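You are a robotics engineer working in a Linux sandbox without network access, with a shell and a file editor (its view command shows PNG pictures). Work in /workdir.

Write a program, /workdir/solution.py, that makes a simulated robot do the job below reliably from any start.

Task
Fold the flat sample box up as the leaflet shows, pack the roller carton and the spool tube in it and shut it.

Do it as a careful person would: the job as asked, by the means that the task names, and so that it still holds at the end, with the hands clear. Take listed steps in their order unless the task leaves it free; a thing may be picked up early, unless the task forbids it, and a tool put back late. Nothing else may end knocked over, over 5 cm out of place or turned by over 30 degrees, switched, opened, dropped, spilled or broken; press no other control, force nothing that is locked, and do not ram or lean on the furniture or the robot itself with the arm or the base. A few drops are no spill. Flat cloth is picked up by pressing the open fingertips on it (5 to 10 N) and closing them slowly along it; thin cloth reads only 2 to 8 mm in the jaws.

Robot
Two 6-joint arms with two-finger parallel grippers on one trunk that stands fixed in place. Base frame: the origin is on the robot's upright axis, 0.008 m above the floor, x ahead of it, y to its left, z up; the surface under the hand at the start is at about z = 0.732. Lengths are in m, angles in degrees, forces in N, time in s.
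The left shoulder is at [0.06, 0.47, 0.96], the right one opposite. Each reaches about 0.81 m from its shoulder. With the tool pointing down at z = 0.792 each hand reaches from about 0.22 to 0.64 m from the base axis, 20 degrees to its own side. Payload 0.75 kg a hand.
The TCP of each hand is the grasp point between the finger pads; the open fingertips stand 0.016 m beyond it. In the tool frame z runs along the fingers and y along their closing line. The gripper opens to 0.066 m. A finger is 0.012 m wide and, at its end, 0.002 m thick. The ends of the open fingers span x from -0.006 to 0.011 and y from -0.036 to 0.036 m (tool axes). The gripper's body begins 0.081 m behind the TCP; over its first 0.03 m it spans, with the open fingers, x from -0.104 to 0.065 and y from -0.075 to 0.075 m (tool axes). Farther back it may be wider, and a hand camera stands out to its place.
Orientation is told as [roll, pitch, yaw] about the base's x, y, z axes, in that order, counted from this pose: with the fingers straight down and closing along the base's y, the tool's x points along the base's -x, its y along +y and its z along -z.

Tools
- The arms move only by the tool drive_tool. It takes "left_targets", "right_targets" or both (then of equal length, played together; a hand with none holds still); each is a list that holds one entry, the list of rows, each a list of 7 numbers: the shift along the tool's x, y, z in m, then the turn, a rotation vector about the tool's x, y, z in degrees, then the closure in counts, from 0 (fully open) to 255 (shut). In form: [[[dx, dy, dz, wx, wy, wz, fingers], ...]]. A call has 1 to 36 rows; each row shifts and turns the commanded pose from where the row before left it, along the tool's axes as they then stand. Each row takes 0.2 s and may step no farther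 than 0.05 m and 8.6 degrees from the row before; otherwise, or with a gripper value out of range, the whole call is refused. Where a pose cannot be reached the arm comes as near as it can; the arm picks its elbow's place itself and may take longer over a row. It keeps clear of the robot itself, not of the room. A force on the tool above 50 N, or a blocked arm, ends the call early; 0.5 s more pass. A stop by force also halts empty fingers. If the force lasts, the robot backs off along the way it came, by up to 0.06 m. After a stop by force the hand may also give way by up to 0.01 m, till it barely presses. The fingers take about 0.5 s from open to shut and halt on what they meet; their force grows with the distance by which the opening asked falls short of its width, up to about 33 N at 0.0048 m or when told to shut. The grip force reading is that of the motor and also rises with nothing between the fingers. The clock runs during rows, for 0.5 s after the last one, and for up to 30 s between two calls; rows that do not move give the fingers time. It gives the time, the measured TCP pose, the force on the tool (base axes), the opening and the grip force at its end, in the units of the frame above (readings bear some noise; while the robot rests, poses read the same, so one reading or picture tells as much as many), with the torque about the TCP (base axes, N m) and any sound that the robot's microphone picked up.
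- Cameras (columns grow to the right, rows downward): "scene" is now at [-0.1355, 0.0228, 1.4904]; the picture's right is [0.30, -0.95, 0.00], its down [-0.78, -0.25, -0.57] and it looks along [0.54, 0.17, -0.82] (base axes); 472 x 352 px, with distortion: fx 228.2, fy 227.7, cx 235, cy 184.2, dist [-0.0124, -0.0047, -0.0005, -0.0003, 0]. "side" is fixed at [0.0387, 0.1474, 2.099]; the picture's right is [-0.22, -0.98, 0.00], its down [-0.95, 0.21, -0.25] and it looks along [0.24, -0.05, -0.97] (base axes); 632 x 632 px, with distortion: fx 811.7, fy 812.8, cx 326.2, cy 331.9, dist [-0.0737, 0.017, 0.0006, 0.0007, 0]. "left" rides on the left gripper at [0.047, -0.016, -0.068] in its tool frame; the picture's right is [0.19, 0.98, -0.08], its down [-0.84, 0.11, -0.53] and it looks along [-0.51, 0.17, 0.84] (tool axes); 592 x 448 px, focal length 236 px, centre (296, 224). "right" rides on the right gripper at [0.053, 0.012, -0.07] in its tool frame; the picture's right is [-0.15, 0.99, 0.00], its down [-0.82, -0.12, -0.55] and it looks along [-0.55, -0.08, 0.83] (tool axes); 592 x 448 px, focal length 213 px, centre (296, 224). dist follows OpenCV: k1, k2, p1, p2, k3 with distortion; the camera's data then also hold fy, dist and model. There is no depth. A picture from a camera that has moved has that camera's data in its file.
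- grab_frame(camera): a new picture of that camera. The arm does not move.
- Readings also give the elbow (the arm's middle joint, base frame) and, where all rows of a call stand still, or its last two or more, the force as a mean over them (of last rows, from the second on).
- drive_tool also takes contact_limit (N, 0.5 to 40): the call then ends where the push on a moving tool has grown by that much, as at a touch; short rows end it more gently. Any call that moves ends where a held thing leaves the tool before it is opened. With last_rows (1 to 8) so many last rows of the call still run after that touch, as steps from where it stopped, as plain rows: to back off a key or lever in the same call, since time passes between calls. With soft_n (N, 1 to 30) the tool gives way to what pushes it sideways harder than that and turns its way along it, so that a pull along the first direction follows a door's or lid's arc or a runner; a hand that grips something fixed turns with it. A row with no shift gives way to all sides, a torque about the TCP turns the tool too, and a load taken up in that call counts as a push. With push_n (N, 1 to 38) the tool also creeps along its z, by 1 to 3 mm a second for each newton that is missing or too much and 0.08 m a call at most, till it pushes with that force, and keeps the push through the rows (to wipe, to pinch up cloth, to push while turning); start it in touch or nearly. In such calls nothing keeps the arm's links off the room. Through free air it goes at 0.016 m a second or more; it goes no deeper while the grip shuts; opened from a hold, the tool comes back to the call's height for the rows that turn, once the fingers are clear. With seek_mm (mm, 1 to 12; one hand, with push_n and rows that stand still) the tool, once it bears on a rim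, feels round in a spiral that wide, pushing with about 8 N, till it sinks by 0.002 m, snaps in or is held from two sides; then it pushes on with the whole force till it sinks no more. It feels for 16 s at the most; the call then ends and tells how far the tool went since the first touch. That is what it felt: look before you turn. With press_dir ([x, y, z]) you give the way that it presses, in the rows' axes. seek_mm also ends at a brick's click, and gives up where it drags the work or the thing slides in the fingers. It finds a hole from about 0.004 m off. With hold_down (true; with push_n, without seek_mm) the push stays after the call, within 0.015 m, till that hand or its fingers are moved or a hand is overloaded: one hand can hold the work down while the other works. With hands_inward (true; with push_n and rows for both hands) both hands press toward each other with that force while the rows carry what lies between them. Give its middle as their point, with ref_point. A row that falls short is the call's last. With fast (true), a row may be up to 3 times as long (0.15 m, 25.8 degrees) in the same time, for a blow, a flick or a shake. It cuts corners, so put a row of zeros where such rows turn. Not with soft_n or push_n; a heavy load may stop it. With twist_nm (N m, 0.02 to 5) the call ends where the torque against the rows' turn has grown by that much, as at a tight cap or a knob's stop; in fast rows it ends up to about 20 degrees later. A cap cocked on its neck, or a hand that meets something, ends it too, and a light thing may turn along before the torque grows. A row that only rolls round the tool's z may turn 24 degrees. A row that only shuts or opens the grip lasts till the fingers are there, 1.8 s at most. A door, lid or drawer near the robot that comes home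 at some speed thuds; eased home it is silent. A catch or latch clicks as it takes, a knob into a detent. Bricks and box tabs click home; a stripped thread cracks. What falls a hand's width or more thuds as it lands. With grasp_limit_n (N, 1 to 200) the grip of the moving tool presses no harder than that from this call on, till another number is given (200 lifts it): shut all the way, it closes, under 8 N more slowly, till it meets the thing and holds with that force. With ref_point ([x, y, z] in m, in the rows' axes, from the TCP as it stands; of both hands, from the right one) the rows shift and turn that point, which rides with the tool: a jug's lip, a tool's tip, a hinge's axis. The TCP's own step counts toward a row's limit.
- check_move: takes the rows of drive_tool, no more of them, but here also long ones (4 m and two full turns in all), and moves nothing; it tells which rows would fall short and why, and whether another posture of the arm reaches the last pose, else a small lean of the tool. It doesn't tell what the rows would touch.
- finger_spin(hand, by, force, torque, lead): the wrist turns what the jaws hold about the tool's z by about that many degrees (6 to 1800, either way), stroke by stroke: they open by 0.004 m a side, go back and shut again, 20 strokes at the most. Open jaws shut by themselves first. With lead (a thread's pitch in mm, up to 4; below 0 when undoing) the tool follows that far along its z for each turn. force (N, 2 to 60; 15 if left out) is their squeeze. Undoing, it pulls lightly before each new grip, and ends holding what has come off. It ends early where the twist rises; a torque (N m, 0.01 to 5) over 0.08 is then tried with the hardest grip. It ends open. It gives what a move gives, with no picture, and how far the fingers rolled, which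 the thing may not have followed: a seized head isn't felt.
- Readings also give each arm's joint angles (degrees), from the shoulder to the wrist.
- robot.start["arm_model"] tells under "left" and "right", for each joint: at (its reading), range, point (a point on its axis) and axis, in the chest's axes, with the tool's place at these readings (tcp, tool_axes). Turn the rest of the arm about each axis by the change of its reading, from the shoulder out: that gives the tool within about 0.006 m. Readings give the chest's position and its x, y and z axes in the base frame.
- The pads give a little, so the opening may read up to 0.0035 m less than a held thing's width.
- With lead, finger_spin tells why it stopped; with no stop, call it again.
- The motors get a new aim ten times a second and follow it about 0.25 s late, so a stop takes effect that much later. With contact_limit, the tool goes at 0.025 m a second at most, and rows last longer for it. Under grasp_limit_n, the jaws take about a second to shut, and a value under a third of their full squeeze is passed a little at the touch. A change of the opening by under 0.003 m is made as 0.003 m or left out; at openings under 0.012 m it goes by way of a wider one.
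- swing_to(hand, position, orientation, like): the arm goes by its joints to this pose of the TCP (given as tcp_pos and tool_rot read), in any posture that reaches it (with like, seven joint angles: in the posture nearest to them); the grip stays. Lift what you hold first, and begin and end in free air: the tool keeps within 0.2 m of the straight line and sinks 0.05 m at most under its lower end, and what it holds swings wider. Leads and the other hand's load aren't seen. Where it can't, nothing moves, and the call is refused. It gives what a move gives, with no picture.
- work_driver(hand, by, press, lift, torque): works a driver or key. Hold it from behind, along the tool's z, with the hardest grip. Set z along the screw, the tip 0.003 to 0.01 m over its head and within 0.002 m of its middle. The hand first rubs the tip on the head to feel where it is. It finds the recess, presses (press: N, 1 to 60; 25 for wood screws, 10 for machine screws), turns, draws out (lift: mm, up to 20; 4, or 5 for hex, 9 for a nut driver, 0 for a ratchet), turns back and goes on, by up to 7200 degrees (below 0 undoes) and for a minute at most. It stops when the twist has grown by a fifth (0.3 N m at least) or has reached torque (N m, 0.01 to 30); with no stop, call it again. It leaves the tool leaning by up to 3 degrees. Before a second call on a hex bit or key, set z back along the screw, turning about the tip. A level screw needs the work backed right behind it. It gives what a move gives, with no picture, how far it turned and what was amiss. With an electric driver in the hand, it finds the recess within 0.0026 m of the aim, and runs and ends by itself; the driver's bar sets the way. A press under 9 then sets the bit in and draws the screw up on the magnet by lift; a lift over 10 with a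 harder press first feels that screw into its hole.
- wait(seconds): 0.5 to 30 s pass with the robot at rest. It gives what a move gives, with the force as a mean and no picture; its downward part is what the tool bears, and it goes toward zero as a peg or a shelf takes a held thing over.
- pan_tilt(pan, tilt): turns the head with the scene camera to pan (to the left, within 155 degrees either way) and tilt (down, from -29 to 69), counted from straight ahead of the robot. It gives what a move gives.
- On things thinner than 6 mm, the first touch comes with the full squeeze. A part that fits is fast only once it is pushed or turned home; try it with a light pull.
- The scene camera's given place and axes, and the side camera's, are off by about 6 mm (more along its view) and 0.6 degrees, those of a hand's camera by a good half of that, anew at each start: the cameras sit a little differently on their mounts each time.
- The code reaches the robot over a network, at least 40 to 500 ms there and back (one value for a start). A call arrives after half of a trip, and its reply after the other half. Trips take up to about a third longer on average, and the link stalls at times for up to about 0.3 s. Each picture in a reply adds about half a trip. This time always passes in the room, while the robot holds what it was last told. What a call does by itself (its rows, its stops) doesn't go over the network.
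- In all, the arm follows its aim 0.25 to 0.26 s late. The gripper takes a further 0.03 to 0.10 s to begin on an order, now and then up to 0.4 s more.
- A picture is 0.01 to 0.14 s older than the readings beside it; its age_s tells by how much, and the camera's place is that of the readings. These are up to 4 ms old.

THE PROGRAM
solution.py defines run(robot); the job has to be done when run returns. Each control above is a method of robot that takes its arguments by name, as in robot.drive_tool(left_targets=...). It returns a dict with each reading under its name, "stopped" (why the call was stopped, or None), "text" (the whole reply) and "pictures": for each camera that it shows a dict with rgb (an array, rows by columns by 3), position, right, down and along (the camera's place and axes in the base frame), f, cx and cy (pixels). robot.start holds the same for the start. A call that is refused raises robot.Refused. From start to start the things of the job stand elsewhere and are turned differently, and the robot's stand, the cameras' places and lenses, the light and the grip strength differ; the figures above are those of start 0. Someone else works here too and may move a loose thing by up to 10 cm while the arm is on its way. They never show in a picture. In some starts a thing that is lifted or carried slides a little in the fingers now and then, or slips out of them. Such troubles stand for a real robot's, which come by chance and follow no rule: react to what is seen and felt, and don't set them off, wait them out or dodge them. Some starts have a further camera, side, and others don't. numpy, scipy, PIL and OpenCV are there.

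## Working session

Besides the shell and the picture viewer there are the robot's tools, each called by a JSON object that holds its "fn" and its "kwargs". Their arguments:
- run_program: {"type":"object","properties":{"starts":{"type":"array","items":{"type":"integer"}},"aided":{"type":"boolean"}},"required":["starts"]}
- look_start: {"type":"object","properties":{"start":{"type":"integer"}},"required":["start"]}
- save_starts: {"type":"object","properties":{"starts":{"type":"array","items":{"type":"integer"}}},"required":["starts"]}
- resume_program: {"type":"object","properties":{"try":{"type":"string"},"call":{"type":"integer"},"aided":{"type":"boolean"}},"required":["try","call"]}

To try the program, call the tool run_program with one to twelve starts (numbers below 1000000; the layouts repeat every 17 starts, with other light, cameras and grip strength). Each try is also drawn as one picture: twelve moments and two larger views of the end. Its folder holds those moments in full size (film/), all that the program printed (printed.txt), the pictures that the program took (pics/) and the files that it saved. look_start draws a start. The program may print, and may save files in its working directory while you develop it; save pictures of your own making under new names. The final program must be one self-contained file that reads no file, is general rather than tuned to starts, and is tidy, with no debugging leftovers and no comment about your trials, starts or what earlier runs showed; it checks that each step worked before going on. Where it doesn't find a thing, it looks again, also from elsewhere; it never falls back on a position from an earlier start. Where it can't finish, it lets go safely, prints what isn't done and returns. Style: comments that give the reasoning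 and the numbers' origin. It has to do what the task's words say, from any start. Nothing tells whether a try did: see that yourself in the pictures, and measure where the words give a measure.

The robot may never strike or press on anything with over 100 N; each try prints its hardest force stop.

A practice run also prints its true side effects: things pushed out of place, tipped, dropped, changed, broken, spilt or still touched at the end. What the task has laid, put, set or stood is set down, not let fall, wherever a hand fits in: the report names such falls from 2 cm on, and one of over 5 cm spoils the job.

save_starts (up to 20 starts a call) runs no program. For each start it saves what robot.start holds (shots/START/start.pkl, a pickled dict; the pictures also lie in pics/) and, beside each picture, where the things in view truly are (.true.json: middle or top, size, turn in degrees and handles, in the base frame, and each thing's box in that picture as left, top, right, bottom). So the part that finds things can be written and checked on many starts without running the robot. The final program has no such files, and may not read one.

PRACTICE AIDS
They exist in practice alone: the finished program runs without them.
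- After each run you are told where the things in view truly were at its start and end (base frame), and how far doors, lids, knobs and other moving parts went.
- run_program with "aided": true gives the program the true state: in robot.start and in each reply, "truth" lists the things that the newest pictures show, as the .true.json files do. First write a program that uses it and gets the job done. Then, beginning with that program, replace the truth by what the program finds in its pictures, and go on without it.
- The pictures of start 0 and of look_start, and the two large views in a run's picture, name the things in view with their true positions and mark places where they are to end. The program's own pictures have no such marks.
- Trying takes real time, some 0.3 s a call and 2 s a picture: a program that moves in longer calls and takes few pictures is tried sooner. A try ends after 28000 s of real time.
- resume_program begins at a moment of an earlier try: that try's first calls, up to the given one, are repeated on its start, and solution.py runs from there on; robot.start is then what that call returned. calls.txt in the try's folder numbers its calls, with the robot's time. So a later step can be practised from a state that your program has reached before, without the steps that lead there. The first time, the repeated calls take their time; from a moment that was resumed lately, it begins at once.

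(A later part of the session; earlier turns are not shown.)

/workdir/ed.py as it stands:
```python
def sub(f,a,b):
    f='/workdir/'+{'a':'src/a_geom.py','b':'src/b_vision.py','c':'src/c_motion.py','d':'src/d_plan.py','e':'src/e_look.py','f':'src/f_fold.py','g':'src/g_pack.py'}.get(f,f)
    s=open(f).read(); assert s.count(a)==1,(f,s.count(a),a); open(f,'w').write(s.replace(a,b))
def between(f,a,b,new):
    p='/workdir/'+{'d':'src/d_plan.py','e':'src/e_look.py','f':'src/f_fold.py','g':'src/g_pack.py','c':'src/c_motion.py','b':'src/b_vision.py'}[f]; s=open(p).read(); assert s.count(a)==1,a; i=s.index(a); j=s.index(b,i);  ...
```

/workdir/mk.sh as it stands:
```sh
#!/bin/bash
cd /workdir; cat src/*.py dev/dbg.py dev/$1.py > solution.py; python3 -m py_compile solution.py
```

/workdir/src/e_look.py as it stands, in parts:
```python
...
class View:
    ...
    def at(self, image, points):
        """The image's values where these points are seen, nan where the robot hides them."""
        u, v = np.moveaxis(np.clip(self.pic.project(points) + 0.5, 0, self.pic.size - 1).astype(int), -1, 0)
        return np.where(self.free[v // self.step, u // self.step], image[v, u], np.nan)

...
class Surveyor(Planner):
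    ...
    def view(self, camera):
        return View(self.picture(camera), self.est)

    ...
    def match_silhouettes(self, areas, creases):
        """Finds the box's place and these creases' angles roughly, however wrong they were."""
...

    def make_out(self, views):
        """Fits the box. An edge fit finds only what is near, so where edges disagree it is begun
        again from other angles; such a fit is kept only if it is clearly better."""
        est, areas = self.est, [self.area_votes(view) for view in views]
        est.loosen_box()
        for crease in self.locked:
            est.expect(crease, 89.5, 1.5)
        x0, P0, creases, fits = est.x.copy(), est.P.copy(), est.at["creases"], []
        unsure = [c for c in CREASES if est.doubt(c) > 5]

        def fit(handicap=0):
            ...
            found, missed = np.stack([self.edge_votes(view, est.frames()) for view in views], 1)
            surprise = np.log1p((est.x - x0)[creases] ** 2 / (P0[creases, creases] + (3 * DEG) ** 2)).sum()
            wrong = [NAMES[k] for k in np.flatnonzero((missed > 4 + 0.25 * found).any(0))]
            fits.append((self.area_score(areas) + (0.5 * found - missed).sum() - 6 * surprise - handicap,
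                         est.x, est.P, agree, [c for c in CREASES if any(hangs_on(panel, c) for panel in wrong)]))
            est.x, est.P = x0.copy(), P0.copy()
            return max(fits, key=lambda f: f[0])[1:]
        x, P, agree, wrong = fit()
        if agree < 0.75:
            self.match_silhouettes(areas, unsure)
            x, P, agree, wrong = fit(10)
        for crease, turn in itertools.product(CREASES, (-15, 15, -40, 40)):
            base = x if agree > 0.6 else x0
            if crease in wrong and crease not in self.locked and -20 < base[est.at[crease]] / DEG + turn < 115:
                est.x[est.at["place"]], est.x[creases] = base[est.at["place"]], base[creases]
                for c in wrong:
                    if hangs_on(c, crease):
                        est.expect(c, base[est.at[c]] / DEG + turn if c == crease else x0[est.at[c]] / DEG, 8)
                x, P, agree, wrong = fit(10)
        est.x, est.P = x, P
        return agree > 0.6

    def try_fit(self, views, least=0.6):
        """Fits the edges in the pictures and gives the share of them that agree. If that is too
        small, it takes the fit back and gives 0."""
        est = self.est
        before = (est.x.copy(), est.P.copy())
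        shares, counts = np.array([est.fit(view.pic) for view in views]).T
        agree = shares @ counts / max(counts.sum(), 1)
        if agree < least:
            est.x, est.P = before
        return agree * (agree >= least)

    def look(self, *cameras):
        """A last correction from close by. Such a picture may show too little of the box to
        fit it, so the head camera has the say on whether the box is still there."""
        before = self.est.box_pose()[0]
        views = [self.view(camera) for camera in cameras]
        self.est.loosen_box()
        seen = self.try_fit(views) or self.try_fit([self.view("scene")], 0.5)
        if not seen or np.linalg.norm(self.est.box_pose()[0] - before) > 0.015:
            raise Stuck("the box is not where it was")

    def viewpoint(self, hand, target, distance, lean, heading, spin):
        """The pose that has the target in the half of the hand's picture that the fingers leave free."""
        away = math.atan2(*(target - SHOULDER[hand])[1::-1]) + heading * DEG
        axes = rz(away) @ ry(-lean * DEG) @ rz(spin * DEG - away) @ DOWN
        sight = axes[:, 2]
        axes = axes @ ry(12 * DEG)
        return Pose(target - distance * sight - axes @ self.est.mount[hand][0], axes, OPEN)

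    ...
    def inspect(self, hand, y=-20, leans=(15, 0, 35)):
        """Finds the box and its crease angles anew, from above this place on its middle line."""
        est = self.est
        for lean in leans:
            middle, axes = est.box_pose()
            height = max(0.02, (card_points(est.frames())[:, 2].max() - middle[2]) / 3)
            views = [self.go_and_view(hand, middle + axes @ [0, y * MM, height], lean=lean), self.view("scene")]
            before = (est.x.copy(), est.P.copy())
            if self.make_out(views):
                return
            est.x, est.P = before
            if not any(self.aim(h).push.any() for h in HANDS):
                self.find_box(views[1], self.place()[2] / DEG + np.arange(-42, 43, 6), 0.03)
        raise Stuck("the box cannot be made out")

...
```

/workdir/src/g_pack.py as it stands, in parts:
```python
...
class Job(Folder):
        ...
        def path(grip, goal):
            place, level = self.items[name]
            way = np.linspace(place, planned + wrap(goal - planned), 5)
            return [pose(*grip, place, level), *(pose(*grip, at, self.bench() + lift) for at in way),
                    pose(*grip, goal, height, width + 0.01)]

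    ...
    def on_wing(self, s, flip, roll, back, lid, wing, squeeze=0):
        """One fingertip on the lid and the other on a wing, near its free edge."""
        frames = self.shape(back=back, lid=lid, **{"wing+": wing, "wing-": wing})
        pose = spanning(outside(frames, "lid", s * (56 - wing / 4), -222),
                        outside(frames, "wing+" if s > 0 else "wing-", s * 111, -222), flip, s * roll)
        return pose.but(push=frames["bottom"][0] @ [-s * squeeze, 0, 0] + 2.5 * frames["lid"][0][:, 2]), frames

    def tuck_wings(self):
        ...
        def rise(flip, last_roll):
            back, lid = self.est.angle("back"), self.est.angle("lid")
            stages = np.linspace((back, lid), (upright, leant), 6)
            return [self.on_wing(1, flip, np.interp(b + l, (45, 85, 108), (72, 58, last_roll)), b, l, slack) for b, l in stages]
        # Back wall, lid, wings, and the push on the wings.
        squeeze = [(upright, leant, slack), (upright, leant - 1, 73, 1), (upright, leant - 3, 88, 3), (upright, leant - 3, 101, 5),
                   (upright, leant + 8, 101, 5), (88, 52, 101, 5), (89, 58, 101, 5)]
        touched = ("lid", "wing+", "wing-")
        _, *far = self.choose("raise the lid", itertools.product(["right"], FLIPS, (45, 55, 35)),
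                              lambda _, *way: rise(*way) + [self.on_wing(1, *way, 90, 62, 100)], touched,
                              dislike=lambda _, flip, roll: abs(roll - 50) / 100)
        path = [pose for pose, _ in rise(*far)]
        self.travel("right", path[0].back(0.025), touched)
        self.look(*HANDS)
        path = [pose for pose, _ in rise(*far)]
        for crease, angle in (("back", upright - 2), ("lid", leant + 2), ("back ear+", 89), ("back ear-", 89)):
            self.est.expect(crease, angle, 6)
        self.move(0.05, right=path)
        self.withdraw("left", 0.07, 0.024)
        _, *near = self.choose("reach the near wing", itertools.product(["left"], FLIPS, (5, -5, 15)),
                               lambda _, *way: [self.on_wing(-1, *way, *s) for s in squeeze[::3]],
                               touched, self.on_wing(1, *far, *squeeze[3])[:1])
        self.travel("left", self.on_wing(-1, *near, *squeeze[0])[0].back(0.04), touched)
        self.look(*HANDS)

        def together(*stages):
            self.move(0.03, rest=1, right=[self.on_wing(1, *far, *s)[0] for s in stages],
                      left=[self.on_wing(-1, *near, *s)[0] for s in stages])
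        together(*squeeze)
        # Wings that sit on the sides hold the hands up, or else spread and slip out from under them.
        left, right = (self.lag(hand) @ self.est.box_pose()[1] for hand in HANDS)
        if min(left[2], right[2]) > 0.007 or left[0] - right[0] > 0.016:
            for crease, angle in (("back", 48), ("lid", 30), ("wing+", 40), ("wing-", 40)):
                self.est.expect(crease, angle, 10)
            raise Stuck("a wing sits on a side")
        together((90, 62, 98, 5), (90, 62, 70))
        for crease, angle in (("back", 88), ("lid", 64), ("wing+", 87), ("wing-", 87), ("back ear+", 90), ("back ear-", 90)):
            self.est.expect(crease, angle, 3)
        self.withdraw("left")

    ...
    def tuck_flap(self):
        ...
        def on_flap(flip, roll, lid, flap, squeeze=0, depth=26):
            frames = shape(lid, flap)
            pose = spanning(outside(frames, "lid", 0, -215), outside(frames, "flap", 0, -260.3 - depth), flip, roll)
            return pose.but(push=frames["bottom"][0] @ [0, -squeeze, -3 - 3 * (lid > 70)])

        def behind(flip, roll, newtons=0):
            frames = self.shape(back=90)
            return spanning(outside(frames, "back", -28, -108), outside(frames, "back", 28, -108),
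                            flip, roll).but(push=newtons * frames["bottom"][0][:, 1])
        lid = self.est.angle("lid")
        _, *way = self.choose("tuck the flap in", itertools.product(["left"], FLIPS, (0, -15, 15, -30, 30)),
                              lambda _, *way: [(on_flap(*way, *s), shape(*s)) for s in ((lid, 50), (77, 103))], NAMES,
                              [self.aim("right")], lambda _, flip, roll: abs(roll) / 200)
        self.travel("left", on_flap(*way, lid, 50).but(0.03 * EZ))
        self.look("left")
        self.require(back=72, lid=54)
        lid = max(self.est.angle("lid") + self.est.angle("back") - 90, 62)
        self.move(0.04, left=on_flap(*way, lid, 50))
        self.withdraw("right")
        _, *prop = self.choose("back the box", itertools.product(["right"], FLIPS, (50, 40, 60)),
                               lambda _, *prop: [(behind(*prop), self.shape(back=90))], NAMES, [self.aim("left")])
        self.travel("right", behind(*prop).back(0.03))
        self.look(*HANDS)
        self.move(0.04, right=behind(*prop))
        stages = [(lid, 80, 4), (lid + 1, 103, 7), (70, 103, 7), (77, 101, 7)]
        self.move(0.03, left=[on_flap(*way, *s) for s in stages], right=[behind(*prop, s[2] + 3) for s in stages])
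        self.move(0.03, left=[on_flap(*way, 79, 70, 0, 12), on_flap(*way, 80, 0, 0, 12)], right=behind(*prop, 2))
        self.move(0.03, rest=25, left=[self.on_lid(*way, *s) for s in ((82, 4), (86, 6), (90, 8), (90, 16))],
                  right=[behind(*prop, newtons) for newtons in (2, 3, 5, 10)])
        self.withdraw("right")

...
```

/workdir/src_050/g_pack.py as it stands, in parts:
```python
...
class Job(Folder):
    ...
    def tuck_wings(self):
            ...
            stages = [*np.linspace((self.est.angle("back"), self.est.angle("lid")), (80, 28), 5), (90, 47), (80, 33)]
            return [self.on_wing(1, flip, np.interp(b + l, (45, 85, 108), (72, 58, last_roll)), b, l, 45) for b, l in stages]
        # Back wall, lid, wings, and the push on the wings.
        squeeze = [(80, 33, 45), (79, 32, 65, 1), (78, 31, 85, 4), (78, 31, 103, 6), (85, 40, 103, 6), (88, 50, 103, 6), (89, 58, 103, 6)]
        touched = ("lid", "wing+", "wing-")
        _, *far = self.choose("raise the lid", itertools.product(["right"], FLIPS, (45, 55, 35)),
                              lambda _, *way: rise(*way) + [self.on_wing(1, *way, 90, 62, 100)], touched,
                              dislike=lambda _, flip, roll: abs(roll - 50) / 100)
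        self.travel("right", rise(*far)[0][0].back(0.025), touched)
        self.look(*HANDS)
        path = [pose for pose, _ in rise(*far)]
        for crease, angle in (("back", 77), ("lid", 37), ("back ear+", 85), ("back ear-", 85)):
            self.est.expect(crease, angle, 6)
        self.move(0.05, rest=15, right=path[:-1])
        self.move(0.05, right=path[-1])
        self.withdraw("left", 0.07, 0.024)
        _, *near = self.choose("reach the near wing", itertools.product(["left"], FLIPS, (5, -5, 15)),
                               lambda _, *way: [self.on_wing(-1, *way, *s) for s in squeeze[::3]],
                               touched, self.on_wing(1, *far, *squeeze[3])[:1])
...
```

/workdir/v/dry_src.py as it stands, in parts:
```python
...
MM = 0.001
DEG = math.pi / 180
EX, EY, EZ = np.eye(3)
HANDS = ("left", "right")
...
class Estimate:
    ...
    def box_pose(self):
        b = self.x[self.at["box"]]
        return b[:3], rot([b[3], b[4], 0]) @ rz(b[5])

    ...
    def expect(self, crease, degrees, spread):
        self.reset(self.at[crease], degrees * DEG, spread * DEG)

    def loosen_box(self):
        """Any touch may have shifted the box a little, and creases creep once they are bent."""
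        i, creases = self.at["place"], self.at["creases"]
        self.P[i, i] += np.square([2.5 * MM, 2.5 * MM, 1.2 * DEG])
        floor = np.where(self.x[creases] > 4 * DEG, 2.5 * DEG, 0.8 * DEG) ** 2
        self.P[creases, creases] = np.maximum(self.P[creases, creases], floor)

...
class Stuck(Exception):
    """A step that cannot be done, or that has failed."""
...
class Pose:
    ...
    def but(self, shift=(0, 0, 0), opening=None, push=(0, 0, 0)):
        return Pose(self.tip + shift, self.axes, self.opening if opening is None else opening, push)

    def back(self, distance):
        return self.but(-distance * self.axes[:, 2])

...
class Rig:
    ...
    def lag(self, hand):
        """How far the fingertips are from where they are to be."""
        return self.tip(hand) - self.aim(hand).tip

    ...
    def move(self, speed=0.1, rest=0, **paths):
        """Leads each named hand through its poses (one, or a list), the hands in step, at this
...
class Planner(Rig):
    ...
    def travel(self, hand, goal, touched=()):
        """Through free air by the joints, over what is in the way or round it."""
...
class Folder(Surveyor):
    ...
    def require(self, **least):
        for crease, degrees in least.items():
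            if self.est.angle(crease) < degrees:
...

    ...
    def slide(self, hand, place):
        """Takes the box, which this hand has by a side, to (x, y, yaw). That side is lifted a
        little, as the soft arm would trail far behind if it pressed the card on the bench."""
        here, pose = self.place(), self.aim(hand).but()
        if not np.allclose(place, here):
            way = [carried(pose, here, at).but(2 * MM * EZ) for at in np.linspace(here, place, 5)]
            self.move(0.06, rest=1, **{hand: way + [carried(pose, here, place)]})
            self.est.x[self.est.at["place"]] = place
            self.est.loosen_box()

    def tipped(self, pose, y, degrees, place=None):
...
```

```bash
cd /workdir && cat > e1.py <<'E'
from ed import *
sub('b','''    def loosen_box(self):
        """Any touch may have shifted the box a little, and creases creep once they are bent."""
        i, creases = self.at["place"], self.at["creases"]
        self.P[i, i] += np.square([2.5 * MM, 2.5 * MM, 1.2 * DEG])''','''    def loosen_box(self, doubt=2.5):
        """Any touch may have shifted the box, by about so many mm, and bent creases creep."""
        i, creases = self.at["place"], self.at["creases"]
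        self.P[i, i] += np.square([doubt * MM, doubt * MM, 0.8 * math.sqrt(doubt) * DEG])''')
sub('e','''    def make_out(self, views):
        """Fits the box. An edge fit finds only what is near, so where edges disagree it is begun
        again from other angles; such a fit is kept only if it is clearly better."""''','''    def make_out(self, views, least=0.6):
        """Fits the box. An edge fit finds only what is near, so where edges disagree it is begun
        again from other places and angles; such a fit is kept only if it is clearly better."""''')
sub('e','''        if agree < 0.75:
            self.match_silhouettes(areas, unsure)
            x, P, agree, wrong = fit(10)
''','''        for widen in (lambda: self.match_silhouettes(areas, unsure), lambda: est.loosen_box(20)):
            if agree < 0.75:
                widen()
                x, P, agree, wrong = fit(10)
''')
sub('e','''        est.x, est.P = x, P
        return agree > 0.6
''','''        est.x, est.P = (x, P) if agree > least else (x0, P0)
        return agree > least
''')
between('e','    def look(self, *cameras):','    def viewpoint(','''    def look(self, *cameras, doubt=2.5):
        """A last correction from close by, of about so many mm. Such a picture may show too little
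        of the box to fit it, so the head camera has the say on whether the box is still there."""
        before = self.est.box_pose()[0]
        views = [self.view(camera) for camera in cameras]
        self.est.loosen_box(doubt)
        seen = self.try_fit(views)
        if not seen:
            scene = self.view("scene")
            seen = self.try_fit([scene], 0.7) or self.make_out([scene, *views]) or self.make_out([scene], 0.5)
        if not seen or np.linalg.norm(self.est.box_pose()[0] - before) > (10 + 3 * doubt) * MM:
            raise Stuck("the box is not where it was")

''')
sub('e','''            before = (est.x.copy(), est.P.copy())
            if self.make_out(views):
                return
            est.x, est.P = before
''','''            if self.make_out(views):
                return
''')
sub('f','''            self.est.x[self.est.at["place"]] = place
            self.est.loosen_box()
''','''            self.est.x[self.est.at["place"]] = place + self.lag(hand) * [1, 1, 0]
            self.est.loosen_box(2.5 + np.linalg.norm(self.lag(hand)[:2]) / MM)
''')
sub('g','''        path = [pose for pose, _ in rise(*far)]
        self.travel("right", path[0].back(0.025), touched)
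        self.look(*HANDS)
''','''        self.travel("right", rise(*far)[0][0].back(0.025), touched)
        self.look(*HANDS)
''')
sub('g','''        self.travel("left", self.on_wing(-1, *near, *squeeze[0])[0].back(0.04), touched)
        self.look(*HANDS)
''','''        self.travel("left", self.on_wing(-1, *near, *squeeze[0])[0].back(0.04), touched)
        self.look(*HANDS, doubt=5)
''')
sub('g','''        together((90, 62, 98, 5), (90, 62, 70))
        for crease, angle in (("back", 88), ("lid", 64), ("wing+", 87), ("wing-", 87), ("back ear+", 90), ("back ear-", 90)):
            self.est.expect(crease, angle, 3)
''','''        together((90, 65, 98, 5), (90, 65, 70))
        for crease, angle in (("back", 89), ("wing+", 87), ("wing-", 87), ("back ear+", 90), ("back ear-", 90)):
            self.est.expect(crease, angle, 3)
        # On a smooth bench the sloping lid drives the box forward, by up to 30 mm, and stays higher.
        self.est.x[self.est.at["place"][:2]] += 0.01 * self.est.box_pose()[1][:2, 1]
        self.est.expect("lid", 63, 6)
''')
sub('g','''        self.travel("left", on_flap(*way, lid, 50).but(0.03 * EZ))
        self.look("left")
        self.require(back=72, lid=54)
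        lid = max(self.est.angle("lid") + self.est.angle("back") - 90, 62)
        self.move(0.04, left=on_flap(*way, lid, 50))
''','''        self.travel("left", on_flap(*way, lid, 50).but(0.04 * EZ))
        self.look("scene", "left", doubt=12)
        self.require(back=72, lid=50)
        lid = max(self.est.angle("lid") + self.est.angle("back") - 90, 64)
        self.move(0.04, left=[on_flap(*way, lid, 50).but(up * EZ) for up in (0.035, 0)])
''')
sub('g','''        self.look(*HANDS)
        self.move(0.04, right=behind(*prop))''','''        self.look("scene", *HANDS, doubt=6)
        self.move(0.04, right=behind(*prop))''')
sub('g','''for newtons in (2, 3, 5, 10)])''','''for newtons in (2, 2, 3, 7)])''')
E
python3 e1.py; grep -n "stages = \[(lid" src/g_pack.py; for r in 13 40 46 50; do ./l.sh 400 520 059_start$r | grep -A16 "plan tuck the flap" | uniq -w 12 | cut -c1-150| head -14; echo; done
```

```text
254:        stages = [(lid, 80, 4), (lid + 1, 103, 7), (70, 103, 7), (77, 101, 7)]
  plan tuck the flap in left 1 -15 | other hand=13 0s
488 L b[3 44 128] e[0.2 2.5 1.5] F[0 -0 1] w63.5
   fit left 0.10 [1.0 -5.3 -1.1] 0.3 back=86(90)
   fit scene 0.86 [2.8 -2.0 -1.0] -0.6
491 L b[3 42 98] e[-0.3 1.8 0.2] F[0 -1 3] w63.5
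492 R b[88 -20 108] e[0.8 1.3 -0.1] F[4 3 -4] w63.8
  plan back the box right 1 50 |  0s
493 R b[2 -103 50] e[2.1 0.7 -0.2] F[-0 -2 2] w54.8
   fit left 0.99 [2.0 0.0 -1.0] -0.2
   fit right 0.45 [2.5 -1.3 -1.1] 0.0
496 R b[2 -81 30] e[2.3 0.2 -1.3] F[-0 -2 2] w54.8
497 L b[2 43 61] e[-1.3 3.2 -2.1] F[2 2 1] w50.5 R b[2 -79 31] e[1.9 1.8 -0.3] F[-1 -7 0] w54.8  flap=98 lid=82
498 L b[1 47 70] e[-2.5 2.3 -3.1] F[-3 3 0] w56.5 R b[2 -78 31] e[2.2 2.8 0.1] F[-0 -0 -1] w54.8 box [359 8 735] -16 t0 flap=95
499 L b[-0 56 51] e[-3.6 0.6 -1.3] F[4 -4 5] w33.6 R b[0 -78 32] e[0.2 3.4 0.7] F[-1 -4 1] w54.8  flap=90 lid=90

  plan tuck the flap in left -1 -15 |  0s
444 L b[-2 42 128] e[0.8 0.3 3.2] F[1 -1 1] w66.1
   fit left 0.16 [2.1 -2.3 1.4] 0.5 flap=57(52) front=94(89)
   fit scene 0.86 [1.5 -2.0 1.5] 0.1 flap=57(52)
447 L b[-3 42 98] e[0.1 0.8 1.4] F[0 -0 1] w66.1
448 R b[88 -20 105] e[0.9 0.3 -3.2] F[3 4 -2] w63.7
  plan back the box right 1 50 |  0s
449 R b[2 -106 46] e[1.6 -1.9 -5.0] F[-1 -2 2] w56.9
   fit left 0.92 [2.1 -0.0 1.5] 0.4
   fit right 0.86 [2.0 -0.5 1.5] 0.4 be+=86(90) be-=85(90)
452 R b[2 -83 28] e[2.2 -1.8 -3.3] F[-1 -3 1] w56.9
453 L b[-3 37 65] e[0.3 -2.0 3.3] F[2 3 3] w50.8 R b[1 -81 29] e[1.0 0.2 -2.2] F[1 -5 0] w56.9  flap=105 lid=76
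454 L b[-8 39 72] e[-4.2 -6.0 1.3] F[-4 1 4] w57.1 R b[-0 -82 27] e[-0.5 -1.3 -3.9] F[-1 -2 1] w56.9  flap=96
455 L b[-6 54 49] e[-3.0 -0.5 -1.2] F[4 -4 3] w33.3 R b[-0 -79 30] e[-0.0 1.7 -1.5] F[-0 -5 1] w56.9  flap=91 lid=90

  plan tuck the flap in left -1 -15 |  0s
418 L b[-3 40 126] e[0.5 -1.4 0.6] F[0 -0 1] w66.0
   fit left 0.17 [3.4 -1.7 -1.7] 0.3
   fit scene 0.93 [8.4 2.2 -1.7] -0.2
421 L b[-6 37 99] e[-2.8 -2.5 0.1] F[1 -1 2] w66.0
422 R b[83 -24 108] e[-1.2 -0.1 -0.2] F[3 4 -2] w60.8
  plan back the box right 1 50 |  0s
423 R b[1 -106 51] e[1.0 -1.7 0.2] F[-1 -2 2] w54.8
   fit left 0.96 [8.3 3.7 -1.7] 0.5
   fit right 0.85 [9.1 3.6 -1.7] 0.5 be-=86(90)
426 R b[1 -82 33] e[0.8 -1.1 1.3] F[-1 -2 1] w54.8
427 L b[-4 37 63] e[-1.0 -1.9 0.9] F[0 4 2] w50.8 R b[1 -80 32] e[1.3 1.0 0.9] F[-0 -6 2] w54.8  flap=110 lid=79
428 L b[-7 42 71] e[-3.9 -3.2 -0.7] F[-3 1 2] w56.8 R b[0 -80 32] e[0.0 1.5 0.7] F[1 -1 2] w54.8 box [356 6 746] -17 t0 flap=96
429 L b[-9 54 46] e[-5.9 -1.2 -4.4] F[4 -4 1] w33.6 R b[-4 -78 32] e[-4.3 2.7 0.7] F[-0 -1 0] w54.8 box [355 11 746] -17 t0 flap=88 lid=92

  plan tuck the flap in left 1 -15 | other hand=13 0s
419 L b[4 40 125] e[0.3 -1.0 -2.2] F[0 -0 1] w63.2
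   fit left 0.98 [-0.8 -3.0 -1.7] 0.1
421 L b[3 40 97] e[-0.6 -0.4 -2.9] F[-0 1 4] w63.2  flap=54
422 R b[89 -20 108] e[-0.7 0.1 -0.7] F[3 4 -2] w63.4
  plan back the box right 1 50 |  0s
423 R b[-0 -104 52] e[-0.2 -0.2 1.3] F[-1 -2 1] w57.5
   fit left 0.90 [-1.2 -3.3 -1.7] -0.0
   fit right 0.75 [-1.5 -4.1 -1.8] 0.1
426 R b[0 -82 33] e[0.3 -1.2 1.9] F[0 -2 3] w57.5
427 L b[2 40 60] e[-0.8 0.2 -2.9] F[4 3 2] w51.1 R b[-1 -78 35] e[-0.7 3.1 3.7] F[-1 -7 2] w57.5  flap=108 lid=81
428 L b[2 42 70] e[-1.6 -2.3 -3.1] F[-3 2 2] w56.8 R b[-1 -78 34] e[-0.8 3.1 3.2] F[0 -1 1] w57.5  flap=96
429 L b[-2 52 50] e[-4.8 -2.8 -2.5] F[2 -2 6] w32.6 R b[-2 -77 35] e[-1.9 4.2 3.9] F[-1 -4 1] w57.5 box [357 7 751] -18 t0 flap=89 lid=91
430 R b[-1 -118 63] e[-0.9 1.4 -0.4] F[-0 2 -3] w57.5
```

```bash
cd /workdir && cat > e1.py <<'E'
from ed import *
sub('g','together((90, 65, 98, 5), (90, 65, 70))','together((90, 63, 98, 5), (90, 63, 70))')
sub('g','self.est.expect("lid", 63, 6)','self.est.expect("lid", 61, 6)')
sub('g','- 90, 64)','- 90, 62)')
E
python3 e1.py; ./mk.sh full; cp -r src src_060; cat sum.py | head -30
```

```text
import sys,glob,re,os
ds=sorted(glob.glob('/workdir/runs/*')); n=int(sys.argv[1]) if len(sys.argv)>1 else 1
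for d in ds[-n:]:
    if not os.path.exists(d+'/out.txt'): print(d,'no log'); continue
    o='== '+d.split('/')[-1]; c=0
    for l in open(d+'/out.txt'):
        l=l.rstrip(); m=re.match(r'(\d+) (dr|sw|wa) t\d+',l)
        if m:
            c=int(m[1])
            if '{' in l: o+=' <%d %s>'%(c,l[l.index('{')+1:][:70].replace("'",''))
        elif l.startswith('CHECKPOINT'): o+=' %s:%s'%(l.split()[1],l.split()[3])
        elif l.startswith('  plan'):
            if re.search(r'=-([6-9]|\d\d)',l.split('|')[-1]): o+='\n  %d %s'%(c,l.strip())
        elif l.startswith('  item'):
            if 'False' in l: o+=' ['+' '.join(l.split()[1:7])+']'
        elif l.startswith(('STEP','   fit','SystemError','EXC ^','      ')): pass
        elif l.strip(): o+='\n  '+l[:200]
    print(o if len(o)<1200 else o[:900]+' ... '+o[-300:])
```

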